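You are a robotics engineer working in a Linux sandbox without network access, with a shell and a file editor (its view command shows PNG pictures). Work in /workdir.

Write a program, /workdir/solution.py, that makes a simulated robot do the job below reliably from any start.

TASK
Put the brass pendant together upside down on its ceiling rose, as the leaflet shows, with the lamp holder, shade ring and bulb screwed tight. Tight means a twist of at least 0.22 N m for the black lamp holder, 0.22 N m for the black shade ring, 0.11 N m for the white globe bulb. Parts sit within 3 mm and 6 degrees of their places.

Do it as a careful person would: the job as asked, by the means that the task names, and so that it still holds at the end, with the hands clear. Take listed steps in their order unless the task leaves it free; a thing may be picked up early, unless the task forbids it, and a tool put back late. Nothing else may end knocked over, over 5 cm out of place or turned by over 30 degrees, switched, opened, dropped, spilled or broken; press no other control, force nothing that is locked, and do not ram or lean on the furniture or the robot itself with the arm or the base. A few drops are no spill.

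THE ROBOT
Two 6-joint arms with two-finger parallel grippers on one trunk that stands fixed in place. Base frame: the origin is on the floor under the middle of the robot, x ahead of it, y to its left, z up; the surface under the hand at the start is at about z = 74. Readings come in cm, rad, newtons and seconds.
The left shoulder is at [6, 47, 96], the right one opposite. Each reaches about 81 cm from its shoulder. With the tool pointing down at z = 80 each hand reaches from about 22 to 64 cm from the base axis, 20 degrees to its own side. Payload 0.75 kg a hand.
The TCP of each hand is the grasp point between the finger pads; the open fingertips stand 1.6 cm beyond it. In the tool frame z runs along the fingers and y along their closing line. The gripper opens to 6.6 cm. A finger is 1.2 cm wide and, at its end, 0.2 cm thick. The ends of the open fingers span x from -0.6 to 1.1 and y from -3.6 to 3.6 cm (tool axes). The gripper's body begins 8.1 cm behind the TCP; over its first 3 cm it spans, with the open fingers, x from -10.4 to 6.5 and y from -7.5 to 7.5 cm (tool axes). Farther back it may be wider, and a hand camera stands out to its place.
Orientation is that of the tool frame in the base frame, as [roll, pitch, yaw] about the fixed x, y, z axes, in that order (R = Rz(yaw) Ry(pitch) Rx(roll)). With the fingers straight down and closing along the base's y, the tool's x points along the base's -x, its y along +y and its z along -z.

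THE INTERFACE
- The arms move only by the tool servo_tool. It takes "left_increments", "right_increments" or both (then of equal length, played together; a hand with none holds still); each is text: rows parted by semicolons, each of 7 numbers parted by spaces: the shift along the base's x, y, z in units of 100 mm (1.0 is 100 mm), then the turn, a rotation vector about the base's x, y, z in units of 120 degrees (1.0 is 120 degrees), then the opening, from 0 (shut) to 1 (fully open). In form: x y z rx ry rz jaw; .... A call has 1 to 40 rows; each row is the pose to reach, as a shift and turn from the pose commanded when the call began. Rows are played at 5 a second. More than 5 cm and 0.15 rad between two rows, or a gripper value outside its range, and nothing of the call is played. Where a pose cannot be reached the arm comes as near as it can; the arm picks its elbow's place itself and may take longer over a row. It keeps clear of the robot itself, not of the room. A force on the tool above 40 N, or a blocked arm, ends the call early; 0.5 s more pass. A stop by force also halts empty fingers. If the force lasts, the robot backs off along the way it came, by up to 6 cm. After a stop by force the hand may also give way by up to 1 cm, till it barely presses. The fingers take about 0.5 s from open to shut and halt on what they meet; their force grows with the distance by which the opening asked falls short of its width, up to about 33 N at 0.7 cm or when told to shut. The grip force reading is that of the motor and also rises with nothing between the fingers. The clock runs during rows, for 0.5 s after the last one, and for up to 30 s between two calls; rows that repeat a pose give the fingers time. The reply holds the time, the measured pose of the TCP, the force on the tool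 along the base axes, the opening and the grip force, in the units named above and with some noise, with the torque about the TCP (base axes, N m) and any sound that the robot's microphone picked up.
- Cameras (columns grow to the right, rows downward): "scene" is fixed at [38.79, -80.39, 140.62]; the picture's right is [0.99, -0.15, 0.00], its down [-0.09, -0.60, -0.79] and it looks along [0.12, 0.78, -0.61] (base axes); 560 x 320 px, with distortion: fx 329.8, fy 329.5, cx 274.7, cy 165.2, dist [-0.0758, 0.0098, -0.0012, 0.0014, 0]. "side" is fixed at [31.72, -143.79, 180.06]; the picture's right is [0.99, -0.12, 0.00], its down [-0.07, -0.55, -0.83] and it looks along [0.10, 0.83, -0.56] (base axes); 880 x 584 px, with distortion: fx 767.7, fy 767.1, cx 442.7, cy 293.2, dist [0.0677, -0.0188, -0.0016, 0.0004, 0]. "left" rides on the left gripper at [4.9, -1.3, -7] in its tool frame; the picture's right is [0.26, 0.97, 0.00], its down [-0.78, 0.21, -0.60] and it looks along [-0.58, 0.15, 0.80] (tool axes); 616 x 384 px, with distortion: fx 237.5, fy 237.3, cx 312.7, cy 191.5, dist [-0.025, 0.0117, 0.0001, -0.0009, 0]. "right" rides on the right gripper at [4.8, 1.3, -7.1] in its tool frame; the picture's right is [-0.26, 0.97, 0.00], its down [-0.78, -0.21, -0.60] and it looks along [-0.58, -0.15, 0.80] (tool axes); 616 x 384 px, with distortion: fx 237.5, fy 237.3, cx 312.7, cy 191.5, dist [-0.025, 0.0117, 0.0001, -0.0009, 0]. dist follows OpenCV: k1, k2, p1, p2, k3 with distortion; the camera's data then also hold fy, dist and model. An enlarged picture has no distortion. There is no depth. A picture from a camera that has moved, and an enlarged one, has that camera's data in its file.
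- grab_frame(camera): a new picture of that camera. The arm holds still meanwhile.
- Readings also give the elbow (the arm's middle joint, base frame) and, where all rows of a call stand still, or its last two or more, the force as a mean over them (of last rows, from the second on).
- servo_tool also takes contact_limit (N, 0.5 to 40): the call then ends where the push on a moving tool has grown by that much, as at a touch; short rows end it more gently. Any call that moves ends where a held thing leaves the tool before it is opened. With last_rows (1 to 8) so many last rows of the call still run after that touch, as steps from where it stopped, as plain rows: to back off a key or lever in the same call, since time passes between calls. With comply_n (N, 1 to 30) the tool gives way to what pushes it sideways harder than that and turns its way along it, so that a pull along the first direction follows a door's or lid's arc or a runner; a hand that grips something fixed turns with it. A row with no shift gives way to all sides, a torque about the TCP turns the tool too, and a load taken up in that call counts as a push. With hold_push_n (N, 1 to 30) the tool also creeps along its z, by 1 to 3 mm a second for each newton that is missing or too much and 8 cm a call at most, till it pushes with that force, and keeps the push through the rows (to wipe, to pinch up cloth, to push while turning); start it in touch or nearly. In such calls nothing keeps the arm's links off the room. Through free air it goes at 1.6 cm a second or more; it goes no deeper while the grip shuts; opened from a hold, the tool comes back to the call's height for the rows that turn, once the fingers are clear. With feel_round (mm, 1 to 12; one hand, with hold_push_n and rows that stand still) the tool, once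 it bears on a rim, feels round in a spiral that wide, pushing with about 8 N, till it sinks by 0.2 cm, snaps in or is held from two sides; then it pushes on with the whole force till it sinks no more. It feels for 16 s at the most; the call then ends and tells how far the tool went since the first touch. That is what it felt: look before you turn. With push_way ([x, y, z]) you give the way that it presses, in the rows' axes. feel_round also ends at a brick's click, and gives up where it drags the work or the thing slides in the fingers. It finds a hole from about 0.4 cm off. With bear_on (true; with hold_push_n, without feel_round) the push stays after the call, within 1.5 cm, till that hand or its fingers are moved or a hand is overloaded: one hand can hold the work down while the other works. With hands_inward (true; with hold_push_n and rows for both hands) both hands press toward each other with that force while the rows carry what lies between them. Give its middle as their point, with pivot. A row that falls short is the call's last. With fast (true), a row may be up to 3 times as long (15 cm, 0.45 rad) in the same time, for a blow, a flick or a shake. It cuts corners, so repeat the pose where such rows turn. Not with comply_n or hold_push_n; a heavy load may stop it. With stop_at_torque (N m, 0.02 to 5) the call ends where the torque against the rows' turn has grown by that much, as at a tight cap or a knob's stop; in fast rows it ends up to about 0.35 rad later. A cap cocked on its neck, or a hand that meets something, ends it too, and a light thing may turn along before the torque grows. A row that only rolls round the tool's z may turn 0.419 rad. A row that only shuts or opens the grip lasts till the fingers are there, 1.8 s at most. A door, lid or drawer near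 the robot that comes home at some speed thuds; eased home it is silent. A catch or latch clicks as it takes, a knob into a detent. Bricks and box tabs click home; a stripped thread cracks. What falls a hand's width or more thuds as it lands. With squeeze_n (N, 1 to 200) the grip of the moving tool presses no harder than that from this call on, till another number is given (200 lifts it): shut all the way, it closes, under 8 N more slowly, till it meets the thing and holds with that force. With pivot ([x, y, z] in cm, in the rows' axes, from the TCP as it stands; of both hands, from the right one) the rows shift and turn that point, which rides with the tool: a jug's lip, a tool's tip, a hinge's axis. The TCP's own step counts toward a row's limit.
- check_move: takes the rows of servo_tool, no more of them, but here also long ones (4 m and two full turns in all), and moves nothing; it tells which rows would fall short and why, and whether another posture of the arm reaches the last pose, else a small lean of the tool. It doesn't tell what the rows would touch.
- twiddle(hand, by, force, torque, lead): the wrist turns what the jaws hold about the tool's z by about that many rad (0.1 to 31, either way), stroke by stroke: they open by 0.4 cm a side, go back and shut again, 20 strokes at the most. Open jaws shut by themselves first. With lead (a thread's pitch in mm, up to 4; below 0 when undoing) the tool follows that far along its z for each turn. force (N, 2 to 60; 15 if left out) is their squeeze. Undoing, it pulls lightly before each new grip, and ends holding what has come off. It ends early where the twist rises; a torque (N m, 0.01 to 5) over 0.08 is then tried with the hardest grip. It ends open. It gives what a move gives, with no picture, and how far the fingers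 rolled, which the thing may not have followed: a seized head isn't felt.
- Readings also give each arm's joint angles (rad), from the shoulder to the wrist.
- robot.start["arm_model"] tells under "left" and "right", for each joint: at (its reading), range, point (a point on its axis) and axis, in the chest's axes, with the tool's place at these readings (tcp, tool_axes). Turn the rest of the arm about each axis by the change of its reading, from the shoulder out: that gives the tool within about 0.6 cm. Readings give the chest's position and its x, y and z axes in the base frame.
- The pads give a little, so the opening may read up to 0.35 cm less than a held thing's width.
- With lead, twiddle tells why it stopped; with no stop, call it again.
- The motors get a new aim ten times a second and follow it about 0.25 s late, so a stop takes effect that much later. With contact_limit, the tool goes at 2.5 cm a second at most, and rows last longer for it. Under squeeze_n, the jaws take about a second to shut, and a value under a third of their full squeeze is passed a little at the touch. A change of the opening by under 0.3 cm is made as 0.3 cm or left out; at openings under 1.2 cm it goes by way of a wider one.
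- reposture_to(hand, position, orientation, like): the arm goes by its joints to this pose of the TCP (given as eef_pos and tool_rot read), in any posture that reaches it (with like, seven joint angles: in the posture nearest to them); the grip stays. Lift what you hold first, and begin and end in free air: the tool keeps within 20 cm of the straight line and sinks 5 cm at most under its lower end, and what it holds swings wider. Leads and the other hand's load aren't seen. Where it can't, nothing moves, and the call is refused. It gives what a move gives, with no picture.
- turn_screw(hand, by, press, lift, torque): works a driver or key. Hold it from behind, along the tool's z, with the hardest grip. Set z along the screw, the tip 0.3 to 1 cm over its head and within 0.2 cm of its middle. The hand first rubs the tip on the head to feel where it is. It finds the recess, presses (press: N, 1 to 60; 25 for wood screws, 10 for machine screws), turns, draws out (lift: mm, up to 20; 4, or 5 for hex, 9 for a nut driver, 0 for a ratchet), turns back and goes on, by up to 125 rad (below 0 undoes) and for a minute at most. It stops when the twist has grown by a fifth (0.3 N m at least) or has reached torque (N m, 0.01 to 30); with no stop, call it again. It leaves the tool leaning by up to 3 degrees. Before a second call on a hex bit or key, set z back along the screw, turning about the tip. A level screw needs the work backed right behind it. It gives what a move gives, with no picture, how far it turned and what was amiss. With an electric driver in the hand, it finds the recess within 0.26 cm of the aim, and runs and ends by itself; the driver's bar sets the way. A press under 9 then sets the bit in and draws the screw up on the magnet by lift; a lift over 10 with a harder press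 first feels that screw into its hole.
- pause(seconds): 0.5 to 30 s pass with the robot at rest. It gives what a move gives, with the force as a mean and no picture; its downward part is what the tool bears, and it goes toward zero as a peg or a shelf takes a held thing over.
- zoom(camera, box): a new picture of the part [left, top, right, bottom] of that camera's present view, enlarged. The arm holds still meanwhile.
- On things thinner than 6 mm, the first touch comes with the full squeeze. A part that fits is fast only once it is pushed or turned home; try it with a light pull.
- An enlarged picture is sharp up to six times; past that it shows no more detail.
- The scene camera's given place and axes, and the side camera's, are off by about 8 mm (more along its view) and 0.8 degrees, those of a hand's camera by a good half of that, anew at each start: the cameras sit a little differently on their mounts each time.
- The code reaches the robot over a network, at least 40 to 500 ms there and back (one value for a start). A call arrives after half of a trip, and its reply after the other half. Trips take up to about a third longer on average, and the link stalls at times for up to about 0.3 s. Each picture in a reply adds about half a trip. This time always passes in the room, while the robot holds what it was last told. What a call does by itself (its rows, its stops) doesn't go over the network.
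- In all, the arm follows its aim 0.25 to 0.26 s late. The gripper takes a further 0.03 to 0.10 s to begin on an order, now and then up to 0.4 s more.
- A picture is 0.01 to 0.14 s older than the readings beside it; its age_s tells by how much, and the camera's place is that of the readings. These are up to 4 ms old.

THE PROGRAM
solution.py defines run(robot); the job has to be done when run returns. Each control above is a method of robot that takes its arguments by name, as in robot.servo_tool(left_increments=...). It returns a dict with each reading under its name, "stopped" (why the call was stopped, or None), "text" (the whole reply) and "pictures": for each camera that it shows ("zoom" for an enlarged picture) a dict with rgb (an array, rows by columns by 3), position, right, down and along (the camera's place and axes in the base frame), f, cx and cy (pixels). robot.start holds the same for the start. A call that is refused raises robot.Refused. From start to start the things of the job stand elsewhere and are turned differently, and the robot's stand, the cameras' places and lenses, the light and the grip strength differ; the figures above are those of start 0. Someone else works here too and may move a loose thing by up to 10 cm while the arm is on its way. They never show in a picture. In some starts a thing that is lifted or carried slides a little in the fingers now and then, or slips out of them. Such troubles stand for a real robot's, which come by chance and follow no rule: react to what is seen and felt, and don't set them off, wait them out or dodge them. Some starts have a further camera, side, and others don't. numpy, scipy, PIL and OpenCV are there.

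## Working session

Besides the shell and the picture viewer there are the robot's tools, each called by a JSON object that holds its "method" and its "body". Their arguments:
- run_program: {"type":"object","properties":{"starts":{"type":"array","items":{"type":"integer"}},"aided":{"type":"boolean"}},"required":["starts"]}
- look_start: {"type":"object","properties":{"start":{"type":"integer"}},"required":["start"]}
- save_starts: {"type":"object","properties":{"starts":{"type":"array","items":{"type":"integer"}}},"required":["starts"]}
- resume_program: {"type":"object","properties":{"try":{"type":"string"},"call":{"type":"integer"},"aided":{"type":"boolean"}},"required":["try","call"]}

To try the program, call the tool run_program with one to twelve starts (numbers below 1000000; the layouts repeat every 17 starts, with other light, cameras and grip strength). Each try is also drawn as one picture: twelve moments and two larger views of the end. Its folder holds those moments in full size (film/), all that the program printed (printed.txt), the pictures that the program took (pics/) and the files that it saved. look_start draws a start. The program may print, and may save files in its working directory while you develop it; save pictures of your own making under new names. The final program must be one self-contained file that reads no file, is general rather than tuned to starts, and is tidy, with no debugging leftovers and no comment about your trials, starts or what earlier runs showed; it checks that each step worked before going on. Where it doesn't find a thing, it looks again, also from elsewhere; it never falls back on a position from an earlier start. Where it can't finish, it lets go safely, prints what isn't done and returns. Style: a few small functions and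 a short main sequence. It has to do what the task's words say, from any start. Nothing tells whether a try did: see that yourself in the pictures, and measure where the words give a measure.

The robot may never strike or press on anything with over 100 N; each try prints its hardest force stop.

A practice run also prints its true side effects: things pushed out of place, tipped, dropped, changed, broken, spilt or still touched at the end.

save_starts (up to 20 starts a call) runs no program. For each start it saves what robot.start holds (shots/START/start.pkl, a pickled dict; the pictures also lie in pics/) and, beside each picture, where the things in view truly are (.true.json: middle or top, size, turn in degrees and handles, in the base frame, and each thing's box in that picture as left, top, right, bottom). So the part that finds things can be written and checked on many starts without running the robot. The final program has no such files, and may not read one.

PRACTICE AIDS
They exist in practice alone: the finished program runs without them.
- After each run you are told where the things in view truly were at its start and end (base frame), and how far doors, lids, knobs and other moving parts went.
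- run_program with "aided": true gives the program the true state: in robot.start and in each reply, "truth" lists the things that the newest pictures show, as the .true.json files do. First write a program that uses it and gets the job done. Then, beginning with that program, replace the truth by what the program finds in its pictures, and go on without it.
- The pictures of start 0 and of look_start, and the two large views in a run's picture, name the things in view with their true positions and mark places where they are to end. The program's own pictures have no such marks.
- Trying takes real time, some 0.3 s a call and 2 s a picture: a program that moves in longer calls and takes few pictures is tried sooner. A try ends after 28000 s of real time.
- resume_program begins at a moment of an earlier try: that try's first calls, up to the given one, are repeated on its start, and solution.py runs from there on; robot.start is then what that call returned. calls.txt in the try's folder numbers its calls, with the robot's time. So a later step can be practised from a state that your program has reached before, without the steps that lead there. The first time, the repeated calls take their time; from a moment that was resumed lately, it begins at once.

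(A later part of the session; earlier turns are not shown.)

```bash
cd /workdir && cat src/g_plan.py src/h_find.py
```

```text
# ---------------------------------------------------------------- what stands where, and planning round it

# Width and height of the grip, how far up the pads it lies, then over the table: top of what takes the part, its seat.
Part = namedtuple("Part", "width grip depth mouth seat")
PARTS = {
    "collar": Part(4.0, 0.6, 0.45, 12.1, 3.8),
    "sleeve": Part(2.9, 2.4, 0.7, 12.1, 5.4),
    "boss": Part(5.4, 1.05, 0.6, 12.1, 9.4),
    "holder": Part(3.9, 3.0, 0.8, 12.1, 11.0),
    "shade": Part(0.2, 3.3, 0.8, 15.6, 12.2),
    "washer": Part(5.4, 0.5, 0.4, 15.6, 12.45),
    "ring": Part(5.4, 0.65, 0.45, 15.6, 13.3),
    "bulb": Part(4.5, GLOBE, 1.1, 15.6, 13.85),
    "rose": Part(1.0, 5.4, 0.8, None, None),
}
ORDER = list(PARTS)[:-1]
# The twist that counts as tight (N m), the advance in a turn, and how far over its seat the thread begins.
Thread = namedtuple("Thread", "twist pitch run")
THREADS = {"holder": Thread(0.22, 0.1, 0.4), "ring": Thread(0.22, 0.2, 0.6), "bulb": Thread(0.11, 0.36, 1.1)}
RIM, RIM_SLOPE = 8.1, np.radians(19)  # radius of the shade's wall where it is gripped, and its angle from upright
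LEANS = np.radians([0, 12, -12, 22, -22, 31, -31, 40, -40, 45, 50, 55])
PLATFORM = Shape(faces=[(*X, 16.0), (*Z, 88.0)])
ARM_FOOT = Shape([hoop(0, 7.5, 15)])


class Bench:
    def __init__(self, hands):
        self.hands = hands
        self.things, self.built = {}, []
        self.turned, self.tight = dict.fromkeys(THREADS, 0.0), []
        self.proud = {name: thread.run for name, thread in THREADS.items()}  # how far each has yet to run down
        self.room = None  # per cell of the table's map, how far its edge or the nearest strange thing is

    def on_stem(self, height):
        return raised(self.things["rose"], height)

    def seat(self, name):
        """How high over the table a part sits on the stem, as far as it has been screwed down."""
        return PARTS[name].seat + self.proud.get(name, 0)

    def stack(self):
        shape = SHAPES["rose"]
        for name in self.built:
            shape = shape.plus(SHAPES[name], self.seat(name))
        return shape

    def ceiling(self, ignoring=()):
        return max([TABLE + SHAPES["rose"].height] + [pose[2, 3] + shape.height for shape, pose in self.solids(ignoring)])

    def move_rose(self, pose):
        self.things["rose"] = pose
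        self.things.update({name: self.on_stem(self.seat(name)) for name in self.built})

    def solids(self, ignoring=()):
        return [(SHAPES[name], pose) for name, pose in self.things.items() if name not in ignoring]

    def clearance(self, points, ignoring=()):
        robot = [(PLATFORM, frame())] + [(ARM_FOOT, frame(hand.linkage.shoulder - 10 * Z)) for hand in self.hands]
        return np.min([shape.distance(carry(inverse(pose), points)) for shape, pose in self.solids(ignoring) + robot], 0)

    def effort(self, hand, pose, opening, ignoring):
        """How awkward it is to come down to a pose; infinite if the arm cannot, or would touch something."""
        strain = hand.strain(pose)
        if strain == np.inf:
            return strain
        centres, radii = hand.balls(pose, opening)
        bulk = radii > 1
        spare = self.clearance(centres + np.arange(0, 15, 2.5)[:, None, None] * Z, ignoring) - radii - 0.5 * bulk
        spare = min(spare.min(), (centres[:, 2] - TABLE - radii)[bulk].min())
        return strain + 3 * max(0, 1.5 - spare) ** 2 if spare > 0.2 else np.inf

    def easiest(self, hand, options, opening, ignoring):
        """Yields the feasible ones of some (cost, tool pose), cheapest first, with their efforts added to the costs."""
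        queue = sorted((cost + hand.strain(tool), index, cost, tool) for index, (cost, tool) in enumerate(options))
        while queue and queue[0][0] < np.inf:
            total, index, cost, tool = heapq.heappop(queue)
            if cost is None:
                yield total, tool
            else:
                heapq.heappush(queue, (cost + self.effort(hand, tool, opening, ignoring), index, None, tool))

    def grasps(self, hand, name, price=lambda hold: 0):
        """Yields the ways for a hand to take a thing, easiest first, one for each slant of the thing in the fingers."""
        pose, slants = self.things[name], set()
        options = [(4 * (np.pi - tilt(tool)) ** 2 + price(inverse(tool) @ pose), tool) for tool in grasp_poses(name, pose)]
        for effort, tool in self.easiest(hand, options, loose_opening(name), [name] + self.built * (name == "rose")):
            slant = tuple((pose[:3, 2] @ tool[:3, :3]).round(1))
            if slant not in slants:
                slants.add(slant)
                yield effort, tool

    def mounting(self, hand, name, hold):
        """The easiest way to bring a held part onto the stem: its effort, and the tool's pose at the mouth."""
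        part = PARTS[name]
        tools = [self.on_stem(part.seat + 1.1) @ frame(axes=turn(yaw * Z)) @ inverse(hold) for yaw in YAWS]
        options = [(hand.strain(raised(tool, part.mouth - part.seat - 1.1)), tool) for tool in tools]
        for effort, tool in self.easiest(hand, options, loose_opening(name), set(ORDER) - {"shade"} | {name}):
            return effort, raised(tool, part.mouth - part.seat - 1.1)
        return np.inf, None

    def mounting_grasp(self, hand, name):
        """The best grasp from which a part can go straight onto the stem, and the effort of both."""
        best = (np.inf, None)
        for effort, tool in self.grasps(hand, name, lambda hold: slant_price(name, hold)):
            if effort < best[0]:
                best = cheapest([best, (effort + self.mounting(hand, name, inverse(tool) @ self.things[name])[0], tool)])
            if best[0] < effort + 1.5:
                break
        return best

    def spots(self, name, margin):
        """Places with more than that much room on the table; how far the other things are from each, and its room."""
        room = self.room[::3, ::3]
        places = plane(MAP_CELL)[::3, ::3][room > margin]
        return places, self.clearance(places + [[Z], [4 * Z]], [name]).min(0), room[room > margin]

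    def route(self, hand, goal):
        """Poses as read that lead up and across, and those that lead down to a goal, by the way that leaves the most room."""
        cargo = np.zeros((0, 3))
        if hand.load:
            cargo = carry(hand.hold, drum(SHAPES[hand.load].radius, 0, SHAPES[hand.load].height))
        ceiling = self.ceiling([hand.load]) + 2.5

        def aloft(pose, reach=REACH - 0.3, extra=0):
            centres, radii = hand.balls(pose, hand.opening)
            lowest = np.r_[(centres[:, 2] - radii)[:-9], carry(pose, cargo)[:, 2]].min()
            pose = raised(pose, max(0, ceiling + extra - lowest))
            wrist = hand.linkage.wrist(hand.linkage.read(pose))
            excess = length(wrist[:2]) - np.sqrt(max(reach ** 2 - wrist[2] ** 2, 400))
            return frame(-max(excess, 0) * unit(level(wrist))) @ pose

        def spare(read):
            pose = hand.linkage.true(read)
            centres, radii = hand.balls(pose, hand.opening)
            points = np.vstack([centres, carry(pose, cargo)])
            return (self.clearance(points, [hand.load]) - np.r_[radii, np.zeros(len(cargo))]).min()

        ways = []
        for detour in ((), (48, 0), (38, 0), (45, 7), (38, 12)):
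            stops = [aloft(hand.pose), aloft(hand.pose, *detour), aloft(goal, *detour), aloft(goal)]
            across = hand.line(*stops[:2]) + hand.arc(*stops[1:3]) + hand.line(*stops[2:])
            ways.append((min(map(spare, across)), across))
            if ways[-1][0] > 2:
                break
        across = max(ways, key=lambda way: way[0])[1]
        note('   route', [round(way[0], 1) for way in ways], v=2)  #DEV
        return hand.line(hand.pose, stops[0]) + across, hand.line(stops[-1], goal)


def cheapest(options, otherwise=(np.inf, None)):
    return min(options, key=lambda option: option[0], default=otherwise)


def slant_price(name, hold):
    """What a part's slant in the fingers costs on the stem; the camera has to see the bulb's cap past its globe."""
    if hold[2, 2] > -0.5 or name == "bulb" and hold[0, 2] > 0:
        return np.inf
    return 6 * (np.pi - tilt(hold)) ** 2


def ready_opening(name):
    return min(FULL_OPEN, PARTS[name].width + 3.0)


def loose_opening(name):
    return min(FULL_OPEN, PARTS[name].width + 1.6)


def pinch(name, spot, axes, floor):
    """The tool's pose with the pads round a spot and the fingertips above a floor."""
    pose = frame(spot - axes @ (0.25, 0, TIP - PARTS[name].depth), axes)
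    lowest = carry(pose, [(x, side * loose_opening(name) / 2, TIP) for x in (-0.2, 0.85) for side in (-1, 1)])[:, 2].min()
    return raised(pose, max(0, floor + 0.12 - lowest))


def grasp_poses(name, pose):
    spot = carry(pose, PARTS[name].grip * Z)
    for yaw, lean in itertools.product(YAWS + heading(pose[:3, 2]), LEANS):
        axes = tool_axes(yaw, lean)
        if name == "shade":
            for outward in (axes[:, 1], -axes[:, 1]):
                yield pinch(name, spot + RIM * outward, turn(RIM_SLOPE * np.cross(Z, outward)) @ axes, TABLE)
        elif abs(axes[:, 1] @ pose[:3, 2]) < 0.3:
            for sideways in (0, -0.3, 0.3) if name == "bulb" else (0,):
                yield pinch(name, spot, turn(sideways * pose[:3, 2]) @ axes, TABLE)


# ---------------------------------------------------------------- finding the things on the table

MAP_CELL = 0.4
# Each thing's colour, and the tilts in degrees at which it can rest, the usual one first.
LOOKS = {
    "rose": ("walnut", [0]), "shade": ("white", [0]), "block": ("pine", [0]), "washer": ("red", [0, 90]),
    "holder": ("black", [0, 99, 180]), "ring": ("black", [0, 90]), "boss": ("brass", [0, 90, 180]),
    "collar": ("brass", [0, 90, 180]), "sleeve": ("walnut", [0, 90]), "bulb": ("white", [78]),
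}
LEAFLET_FOOT = Shape(faces=[(*-X, 0), (*X, 3), (*Y, 21), (*-Y, 21)])


class TopView:
    """What some pictures show on a level plane at a height over the table."""

    def __init__(self, shots, height):
        grid = plane(MAP_CELL, TABLE + height)
        self.tones = np.array([sample(against_wood(shot), shot.project(grid)) for shot in shots])
        rays = [grid - np.float32(shot.pose[:3, 3]) for shot in shots]
        weights = np.array([(ray[..., 2] / length(ray) ** 2) ** 2 * shot.shows(grid) for ray, shot in zip(rays, shots)])
        self.weights = weights / (weights.sum(0) + 1e-12)

    def share(self, colour):
        return (has_colour(self.tones, colour) * self.weights).sum(0)


def table_top(view):
    """The cells of bare wood, and those of the whole top."""
    wood = cv2.medianBlur(np.uint8(view.share("wood") > 0.4), 7)
    joined = cv2.morphologyEx(wood, cv2.MORPH_OPEN, np.ones((9, 9)))
    patches = [outline for outline in cv2.findContours(joined, cv2.RETR_EXTERNAL, cv2.CHAIN_APPROX_SIMPLE)[0]
               if cv2.contourArea(outline) * MAP_CELL ** 2 > 500]
    if not patches:
        raise Trouble("the table does not show")
    return wood, cv2.fillConvexPoly(np.zeros_like(wood), cv2.convexHull(np.vstack(patches)), 1)


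def resting(shape, lean, yaw):
    """The pose of a shape that rests at a tilt on the level z = 0, its middle over the origin."""
    axes = turn(yaw * Z) @ turn(lean * Y)
    lowest = (np.vstack(shape.bodies) @ (-abs(np.sin(lean)), np.cos(lean))).min()
    return frame(-level(axes[:, 2]) * shape.height / 2 - lowest * Z, axes)


def blotches(share, shape, poses, allowed):
    """Yields the scores and poses, best first, at which a map of one colour shows the footprint of a shape."""
    half = int((np.max(np.r_[shape.radius, shape.height / 2, 1.5 * shape.faces[:, 3]]) + 2.5) / MAP_CELL)
    cells = np.stack(np.mgrid[-half:half + 1, -half:half + 1, 0:11], -1) * MAP_CELL
    scores = []
    for pose in poses:
        away = shape.distance(carry(inverse(pose), cells)).min(-1)
        inside, around = (cv2.filter2D(share, -1, zone / zone.sum()) for zone in (away < 0.05, abs(away - 1.1) < 0.5))
        scores.append(inside * (1 - around) * allowed)
    which, scores = np.argmax(scores, 0), np.max(scores, 0)
    places = plane(MAP_CELL)
    while scores.max() > 0.25:
        cell = np.unravel_index(scores.argmax(), scores.shape)
        yield scores[cell], frame(places[cell]) @ poses[which[cell]]
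        scores[length(places - places[cell]) < 3] = 0


def borne_out(shots, shape, guess, covers, turns=1):
    """Fits a shape, turned about its middle in so many ways, to the pictures that show it best."""
    outline = carry(guess, drum(shape.radius, 0, shape.height))
    middle = outline.mean(0)
    shots = sorted(shots, key=lambda shot: -shot.shows(outline).mean() ** 3 / length(shot.pose[:3, 3] - middle))
    guesses = [frame(middle, turn(yaw * Z)) @ frame(-middle) @ guess for yaw in YAWS[::len(YAWS) // turns]]
    fits = [fit(shots[:4], shape, pose, leeway([0.3, 0.3, 0.03], [1e-4, 1e-4, 0.1]), covers) for pose in guesses]
    return max(fits, key=lambda found: found[1])


def candidates(shots, share, name, allowed, covers):
    """Yields the poses that a thing may have on the table, each after how sure it is and the thing's name."""
    shape, best = SHAPES[name], 0
    for rank, lean in enumerate(np.radians(LOOKS[name][1])):
        lying = np.sin(lean) > 0.1
        yaws = YAWS if lying else YAWS[:12] / 2 if len(shape.lines) else [0]
        for score, guess in itertools.islice(blotches(share, shape, [resting(shape, lean, yaw) for yaw in yaws], allowed), 3):
            if score > best:
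                pose, agreement = borne_out(shots, shape, guess, covers, 1 + lying)
                CANDS.append((name, round(np.degrees(lean)), score, agreement, pose))  #DEV
                if agreement > 0.56:
                    sure = np.sqrt(score) * agreement * (0.92 if rank else 1)
                    best = max(best, sure)
                    yield sure, name, pose


def find_things(bench, shots):
    """Puts those things that show in some pictures on the bench's list, and maps the room on the table."""
    view = TopView(shots, 1.4)
    wood, top = table_top(view)
    nearness = 1.5 - plane(MAP_CELL)[..., 0] / 100
    turns = [frame(axes=turn(yaw * Z)) for yaw in np.radians(np.arange(-30, 31, 2))]
    for _, pose in itertools.islice(blotches(view.share("white") * top, LEAFLET_FOOT, turns, nearness), 1):
        bench.things["leaflet"] = pose @ frame(0.8 * X)
        CANDS.append(('leaflet', 0, _, 1, pose))  #DEV
    for names in (list(LOOKS)[:3], list(LOOKS)[3:]):
        free = top * (bench.clearance(plane(MAP_CELL, TABLE + 1)) > 0.3)
        options = [option for name in names if name not in bench.things
                   for option in candidates(shots, view.share(LOOKS[name][0]) * free, name, free, bench.solids())]
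        for _, name, pose in sorted(options, key=lambda option: -option[0]):
            if name not in bench.things and all(length(middle_of(name, pose) - middle_of(*other)) > 2.5
                                                for other in bench.things.items()):
                bench.things[name] = pose
        if "rose" in bench.things:
            bench.move_rose(bench.things["rose"])
    known = np.minimum(bench.clearance(plane(MAP_CELL, TABLE + 1)), bench.clearance(plane(MAP_CELL, TABLE + 4))) < 4
    bench.room = cv2.distanceTransform(top & (wood | known), cv2.DIST_L2, 5) * MAP_CELL


def middle_of(name, pose):
    return carry(pose, SHAPES[name].height / 2 * Z)
```

```bash
cd /workdir && cat src/i_handle.py src/j_build.py
```

```text
# ---------------------------------------------------------------- taking things and putting them down

HOME = (29, 42, 104, 0, 0)
ON_TABLE = leeway([0.4, 0.4, 0.1], [1e-4, 1e-4, 0.06])
SURE = 0.45  # share of a shape's edges that a picture has to bear out


def pose_for(hand, x, y, z, yaw, lean):
    """A pose given for the left hand, mirrored for the right."""
    return frame((x, y * hand.sign, z), tool_axes(np.radians(yaw) * hand.sign, np.radians(lean)))


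def park(bench, hand):
    home = pose_for(hand, *HOME)
    if length(gap(hand.pose, home)[:3]) > 5:
        across, down = bench.route(hand, home)
        hand.follow(across + down)


def travel(bench, hand, goal, opening=None):
    """Takes a hand to a pose, with the other out of the way; it sets its opening once it is over the goal."""
    for other in bench.hands:
        if other is not hand:
            park(bench, other)
    across, _ = bench.route(hand, goal)
    hand.follow(across)
    hand.jaw = opening or hand.jaw
    hand.follow(hand.line(hand.pose, goal) + [hand.linkage.read(goal)])


def look_at(hand, shape, pose, margin=1.2, low=0):
    return hand.close_up(carry(pose, drum(shape.radius + margin, low - margin / 2, shape.height + margin / 2)))


def in_sight(bench, hand, ignoring):
    """The solids that may hide something from a hand's camera."""
    return bench.solids(ignoring + [hand.load]) + ([(SHAPES[hand.load], hand.pose @ hand.hold)] if hand.load else [])


def glance(bench, hand):
    """Makes sure that no bare wood shows where a thing near the hand should be."""
    shot = hand.shoot()
    for name in set(bench.things) & set(PARTS) - {hand.load, *bench.built}:
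        core = carry(bench.things[name], SHAPES[name].core())
        if length(core.mean(0) - shot.pose[:3, 3]) < 32 and hand.colour_share(shot, core, "wood", []) > 0.85:
            raise Trouble("the %s has been moved" % name)


def sight_thing(bench, hand, name):
    if name == "rose":
        return sight_stack(bench, hand)
    shape, guess = SHAPES[name], bench.things[name]
    pose, sure = fit([look_at(hand, shape, guess)], shape, guess, ON_TABLE, in_sight(bench, hand, [name]))
    if sure < SURE:
        raise Trouble("the %s is not where it should be" % name)
    bench.things[name] = pose
    check(name, pose)  #DEV


def sight_load(hand):
    """Measures how the held part sits in the fingers."""
    name, tool = hand.load, hand.pose
    if not hand.grips(name):
        raise Trouble("the fingers do not hold the %s" % name)
    slack = leeway([0.2, 0.1, 0.2], [0.06 if name == "shade" else 0.03, 0.08, 0.03], tool[:3, :3])
    slack[:3, 3:] = np.cross(slack[3:, 3:].T, carry(tool, hand.hold[:3, 3]) - carry(tool, Z)).T
    pose, sure = fit([look_at(hand, SHAPES[name], tool @ hand.hold, 0.7)], SHAPES[name], tool @ hand.hold, slack)
    if sure < SURE:
        raise Trouble("the %s does not sit in the fingers as it should" % name)
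    hand.hold = inverse(tool) @ pose
    note('  hold', hand.hold[:3, 3], np.degrees(np.arcsin(hand.hold[:2, 2])), hand.opening); check(name, pose)  #DEV


def close_on(bench, hand, name, tool):
    """Goes over a thing, looks where it is now, and shuts the fingers on it."""
    note('TAKE', name, hand.side, tool[:3, 3], 'z', tool[:3, 2], 'x', tool[:3, 0])  #DEV
    travel(bench, hand, raised(tool, HOVER), ready_opening(name))
    before = bench.things[name]
    glance(bench, hand)
    sight_thing(bench, hand, name)
    hand.jaw = loose_opening(name)
    hand.lower(bench.things[name] @ inverse(before) @ tool)
    hand.set_jaw(0, squeeze_n=200)
    hand.load, hand.hold = name, inverse(hand.pose) @ bench.things[name]


def take(bench, hand, name, tool):
    close_on(bench, hand, name, tool)
    hand.rise(3)
    sight_load(hand)


def let_go(bench, hand):
    name = hand.load
    bench.things[name] = hand.pose @ hand.hold
    hand.set_jaw(loose_opening(name))
    hand.load = None
    hand.rise()


def holding(hand, pose, like):
    """The tool's pose, turned as little as may be from another, that puts its load on the axis of a pose."""
    axes = swing(like[:3, :3] @ hand.hold[:3, 2], pose[:3, 2]) @ like[:3, :3]
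    return frame(pose[:3, 3] - axes @ hand.hold[:3, 3], axes)


def set_down(bench, hand, pose):
    name = hand.load
    travel(bench, hand, raised(pose @ inverse(hand.hold), HOVER))
    glance(bench, hand)
    sight_load(hand)
    hand.lower(raised(holding(hand, pose, hand.pose), -0.08))
    let_go(bench, hand)
    bench.things[name] = frame(level(bench.things[name][:3, 3] - pose[:3, 3])) @ pose
    sight_thing(bench, hand, name)


def handy_place(bench, hand, builder, name, hold, taken):
    """Where a hand can set a part down so that the builder has it easy, away from some places that are taken."""
    was, shape = bench.things[name], SHAPES[name]
    middle = level(carry(was, shape.height / 2 * Z))
    size = length(level(carry(was, drum(shape.radius, 0, shape.height))) - middle).max()
    places, spare, room = bench.spots(name, size + 1)
    for pose in taken:
        spare = np.minimum(spare, SHAPES["rose"].distance(carry(inverse(pose), places)))
    stack = length(places - [bench.things["rose"], *taken][-1][:3, 3])
    costs = (np.maximum(builder.range(places) - 50, 0) ** 2 + 0.5 * np.maximum(hand.range(places) - 52, 0) ** 2
             + 20 * np.maximum(size + 4 - spare, 0) ** 2 + 3 * np.maximum(size + 17 - stack, 0) ** 2
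             + 3 * np.maximum(28 - places[:, 0], 0) ** 2 + 2 * np.maximum(size + 6 - room, 0) ** 2
             + 0.2 * length(level(places) - middle))
    costs[spare < size + 1.5] = np.inf
    best = (np.inf, None)
    for rank in range(10):
        if costs.min(initial=np.inf) == np.inf or best[0] < 4 + 2 * rank:
            break
        place = places[costs.argmin()]
        costs[length(places - place) < 4] = np.inf
        options = [(0, frame(level(place), turn(yaw * Z)) @ frame(-middle) @ was @ inverse(hold)) for yaw in YAWS[::2]]
        for effort, tool in itertools.islice(bench.easiest(hand, options, loose_opening(name), [name]), 1 + 11 * (tilt(was) > 0.3)):
            if effort < best[0]:
                bench.things[name] = tool @ hold
                best = cheapest([best, (effort + bench.mounting_grasp(builder, name)[0], tool @ hold)])
        bench.things[name] = was
    note('  handy', hand.side, best[0], None if best[1] is None else best[1][:3, 3])  #DEV
    return best


def pass_on(bench, builder, name, taken=(), limit=np.inf):
    """Moves a part, with whichever hand gets at it best, to where the builder's effort is under a limit."""
    options = [(*option, hand) for hand in bench.hands for option in itertools.islice(bench.grasps(hand, name), 5)]
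    for _, tool, hand in sorted(options, key=lambda option: option[0]):
        effort, place = handy_place(bench, hand, builder, name, inverse(tool) @ bench.things[name], taken)
        if effort < limit:
            take(bench, hand, name, tool)
            set_down(bench, hand, place)
            return True
    return False


# ---------------------------------------------------------------- building the pendant

STROKE = 5.0
RETRIES = (0, 0.2, -0.2, 0)  # shifts along the line of sight, in which the camera judges least well
WORK_RANGE = 52.0  # from the shoulder, within which the upright hand can screw on top of the stem


def rose_track(bench, builder):
    """The poses through which the rose is best drawn into the builder's range, and the parts that lie in its way."""
    rose = bench.things["rose"]
    places = bench.spots("rose", 8.5)[0]
    places = places[(abs(builder.range(places) - WORK_RANGE + 5) < 4) & (places[:, 0] > 31)]
    others = {name: carry(pose, drum(SHAPES[name].radius + 1.5, 0, SHAPES[name].height)) * [1, 1, 0] + TABLE * Z
              for name, pose in bench.things.items() if name not in ["rose", "leaflet"] + bench.built}
    options = []
    for place in places:
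        way = level(place - rose[:3, 3])
        track = [frame(way * share) @ rose for share in np.linspace(0.25, 1, 4)]
        spare = {name: [SHAPES["rose"].distance(carry(inverse(pose), points)).min() for pose in [rose] + track]
                 for name, points in others.items()}
        blockers = [name for name, gaps in spare.items() if min(gaps[1:]) < min(0.3, gaps[0] - 0.2)]
        crowding = sum(max(0, 2.5 - gaps[-1]) for gaps in spare.values())
        cost = sum({"block": np.inf, "shade": 60}.get(name, 20) for name in blockers) + length(way) + 1.5 * crowding
        options.append((cost + 0.7 * builder.range(place), track, blockers))
    cost, track, blockers = min(options, key=lambda option: option[0], default=(np.inf, None, None))
    if cost == np.inf:
        raise Trouble("there is no room for the rose within reach")
    note('  track', track[-1][:3, 3], blockers)  #DEV
    return track, blockers


def draw_rose_near(bench, builder):
    """Slides the rose by its stem to where the builder can work on it from above."""
    for _ in range(6):
        if builder.range(bench.things["rose"][:3, 3]) < WORK_RANGE + 1:
            return
        track, blockers = rose_track(bench, builder)
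        if blockers:
            if not pass_on(bench, builder, blockers[0], track):
                raise Trouble("the %s lies in the way of the rose" % blockers[0])
        else:
            slide_rose(bench, track[-1][:3, 3] - bench.things["rose"][:3, 3])
    raise Trouble("the rose does not come within reach")


def slide_rose(bench, way):
    """Pushes the stem with the flat of a finger; drawn along the pads it would slip out."""
    def price(hold):
        squareness = abs(hold[1, :3] @ (unit(way) @ bench.things["rose"][:3, :3]))
        return 200 * (1 - squareness) if squareness > 0.9 else np.inf

    ignoring = ["rose"] + bench.built
    options = [(effort + bench.effort(hand, frame(way * share) @ tool, loose_opening("rose"), ignoring) - 20 * share,
                hand, tool, share)
               for hand in bench.hands for effort, tool in itertools.islice(bench.grasps(hand, "rose", price), 4)
               for share in (1, 0.6, 0.3)]
    effort, hand, tool, share = min(options, key=lambda option: option[0], default=(np.inf, None, None, None))
    if effort == np.inf:
        raise Trouble("no hand gets at the rose")
    close_on(bench, hand, "rose", tool)
    start = hand.pose
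    for _ in range(2):
        left = way * share - level(gap(start, hand.pose)[:3])
        hand.go(frame(left) @ hand.pose, 0.6)
        note('  slid', left, hand.readings[hand.side + '_ft_force'], hand.opening, tr('rose'))  #DEV
    hand.slacken()
    hand.set_jaw(ready_opening("rose"))
    bench.move_rose(frame(level(gap(start, hand.pose)[:3])) @ bench.things["rose"])
    hand.load = None
    check("rose", bench.things["rose"])  #DEV
    hand.go(raised(hand.pose, 9))
    sight_stack(bench, hand, leeway([0.5, 0.5, 0.1], [1e-4, 1e-4, 0.15]))


def sight_stack(bench, hand, slack=ON_TABLE):
    """Looks where the rose stands with what is on it."""
    shape, guess = bench.stack(), raised(bench.things["rose"], TABLE - bench.things["rose"][2, 3])
    pose, sure = fit([look_at(hand, shape, guess, 5)], shape, guess, slack, in_sight(bench, hand, ["rose"] + bench.built))
    if sure < SURE - 0.1:
        raise Trouble("the rose is not where it was")
    bench.move_rose(pose)
    check("rose", pose)  #DEV


def sight_mouth(bench, hand):
    """Refines the rose's place by a close look at the end of the stem, or at the holder once that is on it."""
    shape, pose, low = STEM_END, bench.things["rose"], 11
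    if "holder" in bench.built:
        shape, pose, low = SHAPES["holder"], bench.things["holder"], 3
    covers = in_sight(bench, hand, ["rose", "holder"])
    found, sure = fit([look_at(hand, shape, pose, 1.6, low)], shape, pose, leeway([0.12, 0.12, 0.05], 1e-4), covers)
    if sure > 0.3:
        bench.move_rose(found @ inverse(pose) @ bench.things["rose"])
    check("rose", bench.things["rose"])  #DEV


def sight_seated(bench, hand, name):
    """Makes sure that a part sits squarely at its place on the stem; gives its pose."""
    shape, seat, covers = SHAPES[name], bench.on_stem(bench.seat(name)), in_sight(bench, hand, [name])
    shot = look_at(hand, shape, seat)
    pose, sure = fit([shot], shape, seat, leeway(0.2, 0.02), covers)
    coloured = hand.colour_share(shot, carry(pose, shape.core()), LOOKS[name][0], covers)
    note('  seated', name, sure, coloured, gap(seat, pose)[:3], np.degrees(tilt(pose))); check(name, pose)  #DEV
    if sure < SURE + 0.05 or coloured < 0.15 or abs(gap(seat, pose)[2]) > 0.45 or tilt(pose) > 0.15:
        raise Trouble("the %s does not sit on the stem" % name)
    return pose


def line_up(bench, hand):
    """Brings the held part over the stem, after a look past it; gives the tool's pose with the part at the mouth."""
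    name = hand.load
    effort, tool = bench.mounting(hand, name, hand.hold)
    if effort == np.inf:
        raise Trouble("the %s cannot go onto the stem as it is held" % name)
    mouth = carry(bench.on_stem(PARTS[name].mouth), drum(2.2 if "holder" in bench.built else 1.0, -0.6, 0.6))
    lookouts = [frame(shift) @ tool for shift in itertools.product(range(-7, 8), range(-7, 8), (2.5, 4))]
    seen = hand.sees(np.vstack([carry(inverse(pose), mouth) for pose in lookouts])).reshape(len(lookouts), -1).mean(1)
    lookout = cheapest((length(gap(tool, pose)) + hand.strain(raised(pose, -HOVER)) - 30 * share, pose)
                       for pose, share in zip(lookouts, seen))[1]
    note('  lookout', gap(tool, lookout)[:3], seen.max())  #DEV
    travel(bench, hand, raised(lookout, 1))
    hand.go(lookout)
    sight_load(hand)
    if name != "shade":
        sight_stack(bench, hand)
    sight_mouth(bench, hand)
    return holding(hand, bench.on_stem(PARTS[name].mouth), tool)


def find_way_in(bench, hand, tool):
    """Lowers the held part past the mouth, feeling round if it bears on the rim; tells whether it went in."""
    name = hand.load

    def entered():
        if name == "shade":
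            sight_load(hand)
        note('  depth', (hand.pose @ hand.hold)[:3, 3] - bench.on_stem(PARTS[name].mouth)[:3, 3], hand.readings[hand.side + '_ft_force'], tr(name, 'rose'))  #DEV
        return gap(hand.pose @ hand.hold, bench.on_stem(PARTS[name].mouth))[2] > 0.42

    hand.go(raised(tool, 2.4))
    hand.lower(raised(tool, -0.75), 0.25)
    if entered():
        return True
    hand.wiggle(hand.pose, 24, 0.5)
    if entered():
        return True
    if name not in ("shade", "bulb"):
        hand.play([STILL] * 3, hold_push_n=5, feel_round=4, push_way=[0, 0, -1])
        return entered()
    return False


def slip_on(bench, hand):
    """Puts the held part on the stem and lets go of it."""
    name = hand.load
    note('MOUNT', name)  #DEV
    for shift in RETRIES:
        tool = line_up(bench, hand)
        tool = frame(shift * unit(level(gap(tool @ hand.linkage.camera(), tool @ hand.hold)[:3]))) @ tool
        if find_way_in(bench, hand, tool):
            break
        hand.rise(2.5)
    else:
        raise Trouble("the %s does not go on" % name)
    seated = raised(tool, bench.seat(name) - PARTS[name].mouth + 0.1)
    for _ in range(2):
        if gap(seated, hand.pose)[2] > 0.3:
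            hand.wiggle(seated, 8 + int(3 * gap(seated, hand.pose)[2]), 0.2)
    note('  down', gap(seated, hand.pose)[:3], hand.readings[hand.side + '_ft_force'], tr(name, 'rose'))  #DEV
    let_go(bench, hand)
    side(tool)  #DEV
    add_to_stack(bench, hand, name)


def add_to_stack(bench, hand, name):
    bench.things[name] = sight_seated(bench, hand, name)
    bench.built.append(name)


def fetch(bench, builder, name):
    """Gets a part into the fingers, held so that it can go onto the stem; gives the hand that has it."""
    def choice():
        return cheapest((*bench.mounting_grasp(hand, name), hand) for hand in bench.hands)

    effort, tool, hand = choice()
    note('FETCH', name, effort)  #DEV
    if effort > (12 if name == "bulb" else 7) and pass_on(bench, builder, name, limit=effort):
        effort, tool, hand = choice()
    if tool is None:
        raise Trouble("no hand gets at the %s" % name)
    take(bench, hand, name, tool)
    return hand


def over_stack(bench, hand, name):
    """Brings the open hand upright over a part's place on the stem."""
    top = max(bench.seat(name) + SHAPES[name].height, PARTS[name].mouth)
    spot = bench.on_stem(top + 1 + TIP)[:3, 3]
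    travel(bench, hand, frame(spot, tool_axes(heading(spot - hand.linkage.shoulder))), FULL_OPEN)


def screwing_spot(bench, hand, name):
    """Looks where a part is on its thread; gives the place of the TCP for turning it."""
    offset = gap(bench.on_stem(PARTS[name].seat), sight_seated(bench, hand, name))[:3]
    bench.proud[name] = np.clip(offset[2], 0, THREADS[name].run)
    bench.move_rose(frame(level(offset)) @ bench.things["rose"])
    return bench.on_stem(bench.seat(name) + PARTS[name].grip + TIP - PARTS[name].depth + 0.15)[:3, 3]


def straddle(bench, hand, name):
    """Sets the open, upright hand round a part on the stem."""
    over_stack(bench, hand, name)
    hand.lower(frame(screwing_spot(bench, hand, name), swing(hand.pose[:3, 2], -Z) @ hand.pose[:3, :3]))
    hand.slacken()


def regrip(bench, hand, name, roll, squeeze):
    """Winds the straddling hand to a roll of its wrist, and shuts it on the part."""
    hand.roll(roll - hand.wrist_roll, 0.4)
    spot = screwing_spot(bench, hand, name)
    for _ in range(10):
        if length((spot - hand.pose[:3, 3]) * (1, 1, 0.6)) < 0.15:
            break
        hand.nudge(spot - hand.pose[:3, 3], np.cross(Z, hand.pose[:3, 2]))
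    hand.slacken()
    note('  regrip', hand.pose[:3, 3] - spot, np.degrees(hand.pose[:2, 2]), _)  #DEV
    hand.set_jaw(0, squeeze_n=squeeze)
    if not hand.grips(name):
        raise Trouble("the fingers miss the %s" % name)


def run_down(bench, hand, name):
    """Turns a part in light strokes till it meets its seat; where it binds too early, it is backed off."""
    thread = THREADS[name]
    for _ in range(10):
        regrip(bench, hand, name, -STROKE / 2, 35 * thread.twist)
        binds = hand.roll(STROKE, 0.25, stop_at_torque=0.1) and hand.grips(name)
        bench.turned[name] += hand.wrist_roll + STROKE / 2
        early = bench.turned[name] < np.pi * thread.run / thread.pitch
        note('  stroke', bench.turned[name], hand.twist, hand.pose[:3, 3], tr(name, 'rose'))  #DEV
        hand.slacken()
        if binds and early:
            hand.roll(-STROKE / 2 - 0.4 - hand.wrist_roll, 0.25)
        hand.set_jaw(FULL_OPEN)
        if binds and not early:
            return
        bench.proud[name] = max(0, bench.proud[name] - thread.pitch / 2)
    raise Trouble("the %s does not run down its thread" % name)


def tighten(bench, hand, name):
    """Twists a part in small steps, bearing on it so that the rose stays put, till the wrist feels it safely tight."""
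    twist, felt = THREADS[name].twist, [0, 0]
    regrip(bench, hand, name, 0, 14 + 40 * twist)
    hand.lean_on(65 * twist)
    while len(felt) < 22 and np.mean(felt[-3:]) < 1.25 * twist + 0.06:
        hand.roll(0.04, 0.03)
        felt.append(hand.twist)
    note('  tight', felt[2:], hand.pose[:3, 3], hand.readings[hand.side + '_ft_force'], tr(name, 'holder', 'rose')); side(hand.pose)  #DEV
    hand.slacken()
    hand.set_jaw(FULL_OPEN)
    hand.rise()
    if np.mean(felt[-3:]) < 1.1 * twist + 0.05:
        raise Trouble("the %s does not come tight" % name)
    bench.proud[name] = 0
    sight_seated(bench, hand, name)
    bench.tight.append(name)
```

```bash
cd /workdir && cat src/k_main.py src/dev.py exp/base.py exp/side.py tools/build.sh tools/brief.py
```

```text
# ---------------------------------------------------------------- the job

# Where the left hand looks from, mirrored for the right: x, y, z, and yaw and lean in degrees.
SURVEY = [(30, 10, 103, 0, 0), (44, 10, 96, -35, 20), (44, 16, 99, -110, 0), (36, 22, 101, -165, 0), (52, 28, 98, 0, 0),
          (52, 36, 98, 140, 0), (42, 40, 91, 70, 0), (50, 40, 91, 0, 30), (42, 44, 91, -100, 0), (36, 32, 94, -60, -20), HOME]
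ATTEMPTS = 12


def survey(bench, variant):
    """Pictures of the whole table from both hands; each variant takes them from somewhat other poses."""
    shots = []
    for hand, other in zip(bench.hands, bench.hands[::-1]):
        park(bench, other)
        for x, y, z, yaw, lean in SURVEY:
            pose = pose_for(hand, x, y + 2 * variant, max(z, bench.ceiling() + 5), yaw * (1 - 0.15 * variant), lean)
            path = hand.arc(hand.pose, pose)
            hand.follow(path + path[-1:] * 2)
            shots.append(hand.shoot())
        hand.wood = np.median([wood_tone(shot) for shot in shots[-len(SURVEY):]], 0)
    return shots


def look_round(bench, variant):
    """Finds everything anew; the first time it also learns where the hands truly are."""
    shots = survey(bench, variant)
    if bench.room is None:
        linkages = [hand.linkage for hand in bench.hands]
        calibrate(linkages, shots, 44)
        for hand in bench.hands:
            hand.sight_fingers()
        calibrate(linkages, shots, 6)
    bench.things.clear()
    find_things(bench, shots)
    for name, pose in bench.things.items(): check(name, pose)  #DEV
    if "rose" not in bench.things:
        raise Trouble("the rose does not show")


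def free_hands(bench):
    """Puts back what a hand still holds, and parks both."""
    for hand in bench.hands:
        if hand.load in ORDER and hand.opening > EMPTY:
            tool = bench.things[hand.load] @ inverse(hand.hold)
            travel(bench, hand, raised(tool, HOVER))
            hand.lower(tool)
            let_go(bench, hand)
        elif hand.jaw == 0:
            hand.load = None
            hand.set_jaw(hand.opening + 1.6)
            hand.rise()
    for hand in bench.hands:
        park(bench, hand)
        hand.set_jaw(FULL_OPEN)


def build(bench):
    builder = min(bench.hands, key=lambda hand: hand.range(bench.things.get("shade", bench.things["rose"])[:3, 3]))
    draw_rose_near(bench, builder)
    for name in ORDER:
        save(bench)  #DEV
        if name not in bench.things:
            bench.things[name] = bench.on_stem(bench.seat(name))
            over_stack(bench, builder, name)
            add_to_stack(bench, builder, name)
        if name not in bench.built:
            slip_on(bench, fetch(bench, builder, name))
        if name in THREADS and name not in bench.tight:
            save(bench)  #DEV
            straddle(bench, builder, name)
            run_down(bench, builder, name)
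            tighten(bench, builder, name)


def attempt(step, *arguments):
    """Tells whether a step worked, and prints why not."""
    try:
        step(*arguments)
    except (Trouble, arguments[0].hands[0].robot.Refused) as trouble:
        print("Setback:", trouble)
        note('TROUBLE', trouble); DEV['troubles'].append(str(trouble)); save(arguments[0])  #DEV
        return False
    return True


def run(robot):
    readings = dict(robot.start)
    bench = Bench([Hand(robot, side, readings) for side in ("left", "right")])
    if adopt(bench) and attempt(build, bench): return free_hands(bench)  #DEV
    for count in range(ATTEMPTS):
        if attempt(free_hands, bench) and attempt(look_round, bench, count % 3) and attempt(build, bench):
            break
        if len(DEV['troubles']) > 2 and len(set(DEV['troubles'][-3:])) == 1: break  #DEV
    attempt(free_hands, bench)
    undone = (["the %s is not on" % name for name in ORDER if name not in bench.built]
              + ["the %s is not tight" % name for name in THREADS if name not in bench.tight])
    print("Not done: " + ", ".join(undone) if undone else "The pendant is built and screwed tight.")
# ================= DEV ONLY
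import pickle, time
np.set_printoptions(suppress=True, linewidth=200, precision=2)
DEV = dict(calls=0, truth={}, fits=[], v=1, t=0, shots=[], log=open("log.txt", "w"))
SHORT = {"rose": "rose", "collar": "collar", "sleeve": "sleeve", "boss": "boss", "dome": "shade", "washer": "washer", "holder": "holder", "shade ring": "ring", "globe": "bulb", "block": "block", "leaflet": "leaflet"}
def note(*a, v=1):
    a = [round(float(x), 3) if isinstance(x, (float, np.floating)) else x for x in a]
    print("[%d %.0fs]" % (DEV["calls"], DEV["t"]), *a, file=DEV["log"], flush=True)
    if v < 1: print("[%d %.0fs]" % (DEV["calls"], DEV["t"]), *a)
def take_truth(r):
    for t in r.get("truth") or []:
        for k, n in SHORT.items():
            if k in t["name"]: DEV["truth"][n] = t
def tr(*names):
    return " | ".join("%s %s yaw %s tilt %s" % (n, DEV["truth"][n]["centre"], DEV["truth"][n]["yaw"], DEV["truth"][n]["tilt"]) for n in names if n in DEV["truth"])
class Spy:
    def __init__(s, robot):
        s.r, s.start, s.Refused = robot, robot.start, robot.Refused
        take_truth(robot.start)
    def __getattr__(s, name):
        def call(**kw):
            r = getattr(s.r, name)(**kw)
            DEV["calls"] += 1; DEV["t"] = r.get("t", DEV["t"]); take_truth(r)
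            side = kw.get("hand") or ("left" if "left_increments" in kw else "right")
            extra = [l for l in r["text"].split("\n") if not l.startswith(("t:", "left_", "right_", "chest", "left joints", "right joints", "taken", "stopped")) and "it has an f" not in l]
            opts = {k: v for k, v in kw.items() if "increments" not in k}
            if name not in ("zoom", "grab_frame") and (extra or r["stopped"] or opts):
                note("  >", name, side, opts, "STOP:" + str(r["stopped"]) if r["stopped"] else "", extra or "", r.get(side + "_eef_pos"), "F", r.get(side + "_ft_force"), "M", r.get(side + "_moment"), "open", r.get(side + "_opening"), r.get(side + "_grasp_force"))
            return r
        return call
_fit = fit
def draw(shot, items):
    im = (255 * (shot.rgb[..., ::-1] / 255) ** 0.7).astype(np.uint8).copy()
    for shape, pose, col in items:
        P = carry(pose, shape.edges(carry(inverse(pose), shot.pose[:3, 3]))[0])
        for (u, v), ok in zip(shot.project(P), shot.shows(P)):
            if abs(u) < 5000 and abs(v) < 5000: cv2.circle(im, (int(round(u * 16)), int(round(v * 16))), 20, col if ok else (255, 0, 0), -1, cv2.LINE_AA, 4)
    return im
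def fit(shots, shape, guess, slack, covers=()):
    pose, q = _fit(shots, shape, guess, slack, covers)
    if not shots[0].distortion.any():
        name = next((n for n, s in SHAPES.items() if s is shape), "x")
        f = "fit_%04d_%s_%d.jpg" % (DEV["calls"], name, len(DEV["fits"]))
        im = draw(shots[0], [(shape, pose, (0, 255, 0))]); cv2.putText(im, "%.2f" % q, (5, 378), 0, 0.8, (0, 0, 255), 2)
        cv2.imwrite(f, im)
        DEV["fits"].append(dict(file=f, guess=guess, pose=pose, q=q, slack=slack, name=name, covers=[(next((n for n, s in SHAPES.items() if s is c), "x"), p) for c, p in covers],
                                shots=[dict(pose=s.pose, tool=getattr(s, "tool", None), opening=s.opening, f=s.focal[0], c=s.centre, sum=float(s.rgb.astype(float).sum())) for s in shots]))
    return pose, q
def dev_end(**more):
    pickle.dump(dict(fits=DEV["fits"], truth=DEV["truth"], **more), open("dev.pkl", "wb"))
CANDS = []; DEV.update(troubles=[], saves={})
def check(name, pose):
    t = DEV["truth"].get(name)
    c = carry(pose, SHAPES[name].height / 2 * Z)
    if t: note("    vs truth", name, c - t["centre"], "tilt %.1f/%s" % (np.degrees(tilt(pose)), t["tilt"]))
    else: note("    at", name, c, "tilt %.1f" % np.degrees(tilt(pose)))
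def side(pose, half=9):
    robot = DEV["robot"]; cam = DEV["cam"]
    if not cam or not globals().get("SIDE"): return
    s = Shot(dict(cam[1], rgb=np.zeros(cam[2], np.uint8))); uv = s.project(pose[:3, 3] - 2 * Z + drum(half, -half * .5, half * .5))
    lo, hi = np.clip(uv.min(0), 0, s.size - 30), np.clip(uv.max(0), 30, s.size)
    r = robot.zoom(camera=cam[0], box=[int(v) for v in (*lo, *hi)])
    cv2.imwrite("side_%04d.jpg" % DEV["calls"], np.asarray(r["pictures"]["zoom"]["rgb"], np.uint8)[..., ::-1])
def save(bench):
    hs = bench.hands
    st = dict(flaws=[h.linkage.flaws for h in hs], links=[(h.linkage.shoulder, h.linkage.mount) for h in hs], cam=DEV["cam"],
              bench=copy.deepcopy({k: v for k, v in vars(bench).items() if k not in ("hands", "room")}),
              room=None if bench.room is None else (bench.room * 10).clip(0, 255).astype(np.uint8), hands=[(h.jaw, h.load, h.hold, h.wood) for h in hs])
    DEV["saves"][DEV["calls"]] = st
    note("SAVED")
    return st
def adopt(bench):
    DEV["bench"] = bench
    if "STATE" not in globals(): return False
    st = STATE
    for h, f, l, o in zip(bench.hands, st["flaws"], st["links"], st["hands"]):
        h.linkage.flaws = f; h.linkage.shoulder, h.linkage.mount = l; h.jaw, h.load, h.hold, h.wood = o
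    vars(bench).update(st["bench"]); bench.room = st["room"] / 10
    if "EXPERIMENT" in globals(): EXPERIMENT(bench)
    return not globals().get("RELOOK")
_run = run
def run(robot):
    robot = DEV["robot"] = Spy(robot)
    if "STATE" in globals():
        DEV["cam"], DEV["calls"] = STATE["cam"], STATE["call"]
        for s in ("left", "right"): robot.start["pictures"].update(robot.grab_frame(camera=s)["pictures"])
        if "left_eef_pos" not in robot.start: robot.start.update({k: v for k, v in robot.pause(seconds=0.5).items() if k != "pictures"})
    else:
        c = "side" if "side" in robot.start["pictures"] else "scene"; d = robot.start["pictures"][c]
        DEV["cam"] = (c, {k: v for k, v in d.items() if k != "rgb"}, np.shape(d["rgb"]))
    try: _run(robot)
    except BaseException:
        import traceback; note(traceback.format_exc()[-900:], v=0)
    dev_end(**save(DEV["bench"]), saves=DEV["saves"])
SIDE = True
#!/bin/bash
# usage: build.sh [tail.py]   (no arg: final build, DEV lines stripped)
cd /workdir
if [ -z "$1" ]; then cat src/[a-z]_*.py | grep -v '#DEV' > solution.py; else cat src/[a-z]_*.py src/dev.py "$@" > solution.py; fi
python3 -m py_compile solution.py && wc -l solution.py
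import sys,re,glob,os
# compact digest of run logs
for d in sorted(sum((glob.glob('/workdir/runs/'+a+'*') for a in sys.argv[1:]),[])):
    if not os.path.exists(d+'/log.txt'): continue
    print('\n==',os.path.basename(d),end='')
    for l in open(d+'/log.txt'):
        m=re.match(r'\[(\d+) (\d+)s\] *(\S+) (.*)',l.strip())
        if not m and 'SAVED' in l: continue
        if not m: print('\n',l.strip()[:150],end=''); continue
        c,t,k,r=m.groups(); r=re.sub(r' +',' ',r).replace('[ ','[').replace(' ]',']'); v=re.findall(r'\[[^\[\]]*\]',r)
        f=lambda s:[float(x) for x in re.split(r'[ ,]+',s.strip('[] '))]
        if k=='TAKE':
            import math; w=r.split(); print('\n%s %s:%s%d'%(c,w[0],w[1][0].upper(),round(-math.degrees(math.asin(f(v[2])[2])))),end='')
        elif k=='TROUBLE': print('\n!!',c,r,end='')
        elif k=='depth': print(' d'+v[0],end='')
        elif k=='regrip': print(' r%s'%r.split()[-1]+(v[0] if max(map(abs,f(v[0])))>.25 else ''),end='')
        elif k=='slid': print(' slid',r.split(' rose')[0],end='')
        elif k=='down': print(' dn%.2f'%f(v[0])[2] if abs(f(v[0])[2])>.25 else '',end='')
        elif k=='seated': w=r.split(); print(' S(%.2f %.2f z%.2f)'%(float(w[1]),float(w[2]),f(v[0])[2]) if float(w[1])<.66 or float(w[2])<.3 or abs(f(v[0])[2])>.2 else '',end='')
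        elif k=='stroke': print(' %.0f'%float(r.split()[0]),end='')
        elif k=='tight': print(' T'+v[0].replace(',','').replace('0.','.'),'F'+v[2].replace(',',''),'yaw',re.findall(r'yaw (\S+)',r)[-1],end='')
        elif k=='>' and 'STOP' in r and 'torque' not in r: print(' <<'+r[r.index('STOP'):][:70]+'>>',end='')
        elif k=='>' and 'feel' in r: print(' feel',end='')
        elif k=='vs':
            e=f(v[0])
            if max(map(abs,e))>0.6 and 'leaflet' not in r: print(' ERR',r.split()[1],v[0],end='')
        elif k.isupper() and k not in('FETCH','MOUNT','SAVED'): print(' {%s %s}'%(k,r[:80]),end='')
print()
```

```bash
cd /workdir && python3 tools/brief.py 025_start46 025_start47 025_start59 025_start61 | cut -c1-420
```

```text
== 025_start46
54 rose:R0
!! 58 the rose is not where it was
107 rose:L31 slid [-8.35 -4.79 0.] [9.7, 2.9, 5.7] 0.99 slid [-5.03 -2.98 0.] [3.8, 14.9, 5.1] 1.0 ERR rose [1.3 0.5 0.17]
!! 127 the rose is not where it was
175 collar:L22 d[0.02 -0.02 -1.04] dn0.26
224 sleeve:L22 d[0.04 -0.06 -0.1] d[-0.15 0.16 -1.74] dn0.30
268 boss:L22 d[-0.08 0.13 -0.92]
310 holder:R31 d[0.04 -0.06 -0.66] r0 5 r3 10 r4 15 r4 20 r1 25 r3 25 r3 T[.32 .35 .43] F[-0.7 -0.3 13.7] yaw 166.0
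438 shade:R0
!! 452 the fingers do not hold the shade
505 shade:R0
!! 520 the fingers do not hold the shade
571 shade:R0 d[0.03 -0.08 -0.71]
615 washer:R0 d[0.02 -0.09 -0.81]
656 ring:R0 d[-0.1 0.1 -0.68] r0 5 r0 10 r9 15 r3 20 r3 T[.16 .21 .25 .31 .33 .39] F[2.8 2.3 13.6] yaw 165.0
773 bulb:L-40 d[0.09 0. -0.61] r0 5 r2 10 r3 15 r2 19 r2 T[.19 .17 .21 .21 .23] F[1.0 0.5 5.1] yaw 164.0
== 025_start47
54 collar:R22 d[0.08 -0.04 -0.65]
95 sleeve:L22
128 sleeve:R0 d[-0.07 -0.08 -0.84]
171 boss:R22 d[-0.04 -0.02 -0.75]
212 holder:R12 d[-0.05 -0.05 -0.67] r1 5 r0 10 r2 15 r0 20 r3 25 r2 25 r3 T[.3 .45 .44] F[3.7 2.0 12.2] yaw 1.0
331 shade:R0
!! 347 the fingers do not hold the shade
398 shade:R0 d[0. 0. -0.68]
439 washer:R0 d[0.16 0.06 -0.72]
478 ring:R-12 d[-0.08 -0.04 -0.67] r0 5 r2 10 r1 15 r3 20 r3 20 r3 T[.06 .06 .28 .32 .35 .39] F[0.1 -0.7 9.1] yaw 1.0
589 bulb:L-16 d[0.05 -0.01 -0.22] d[-0.11 -0.2 -0.63] r0 5 r3 10 r3 15 r2 19 r3 T[.19 .2 .21] F[4.5 2.2 5.8] yaw 1.0
== 025_start59
54 rose:R12 slid [4.68 -10.17 0.] [-4.0, 14.7, -0.2] 1.0 slid [3.21 -3.03 0.] [-4.5, -0.2, -2.2] 0.97 ERR rose [-0.67 0.11 0.02]
72 collar:L0
104 collar:R0 d[-0.07 -0.03 -1.05]
147 sleeve:R22 d[0.03 -0.04 -0.73]
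191 boss:L-12
222 boss:R0 d[-0.02 -0.02 -0.84]
264 holder:L0
295 holder:R0 <<STOP:stopped in row 6 (right hand): the held thing left the tool; the >>
!! 313 the holder slipped out of the fingers
364 holder:R0
!! 380 the holder does not sit in the fingers as it should
440 holder:R0
!! 455 the holder does not sit in the fingers as it should
518 holder:R0
!! 533 the holder does not sit in the fingers as it should
== 025_start61
54 sleeve:R0
!! 57 the sleeve has been moved
107 sleeve:R0
137 rose:L31 slid [-15.05 -4.87 0.] [11.4, -0.9, -1.0] 1.0 slid [-5.01 -2.91 0.] [2.0, 6.2, 0.1] 0.99
156 collar:L22 d[0.02 0.04 0.14] d[0.05 -0.04 0.33] <<STOP:stopped in row 3 (left hand): it sank and bears again, or is held>> d[0.1 -0.16 -0.85]
192 sleeve:R0 d[-0.06 -0.01 -0.77]
235 boss:L22 d[0.01 -0.03 -0.4] d[0.04 0.08 -0.42] <<STOP:stopped in row 3 (left hand): it sank and bears again, or is held>> d[0.02 -0.13 -2.86] dn-0.26
271 holder:R22 d[-0.01 0.01 -0.72] r0 5 r1 10 r1 15 r2 20 r3 25 r3 26 r2 T[.22 .2 .27 .29 .36 .4] F[0.9 1.2 16.2] yaw -76.0
397 shade:R0 d[-0.01 -0.01 -0.59]
436 washer:R0 d[0.11 0.03 -0.65]
477 ring:R0 d[-0. 0.04 -0.69] r0 5 r2 10 r2 15 r3 20 r4 T[.29 .32 .31 .35 .41] F[1.9 0.7 11.3] yaw -76.0
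585 bulb:L-16 d[-0.07 -0.08 -0.67] r0 5 r2 10 r3 15 r2 19 r0[0.03 0.01 0.26] T[.23 .24 .24] F[3.2 4.1 9.0] yaw -76.0
```

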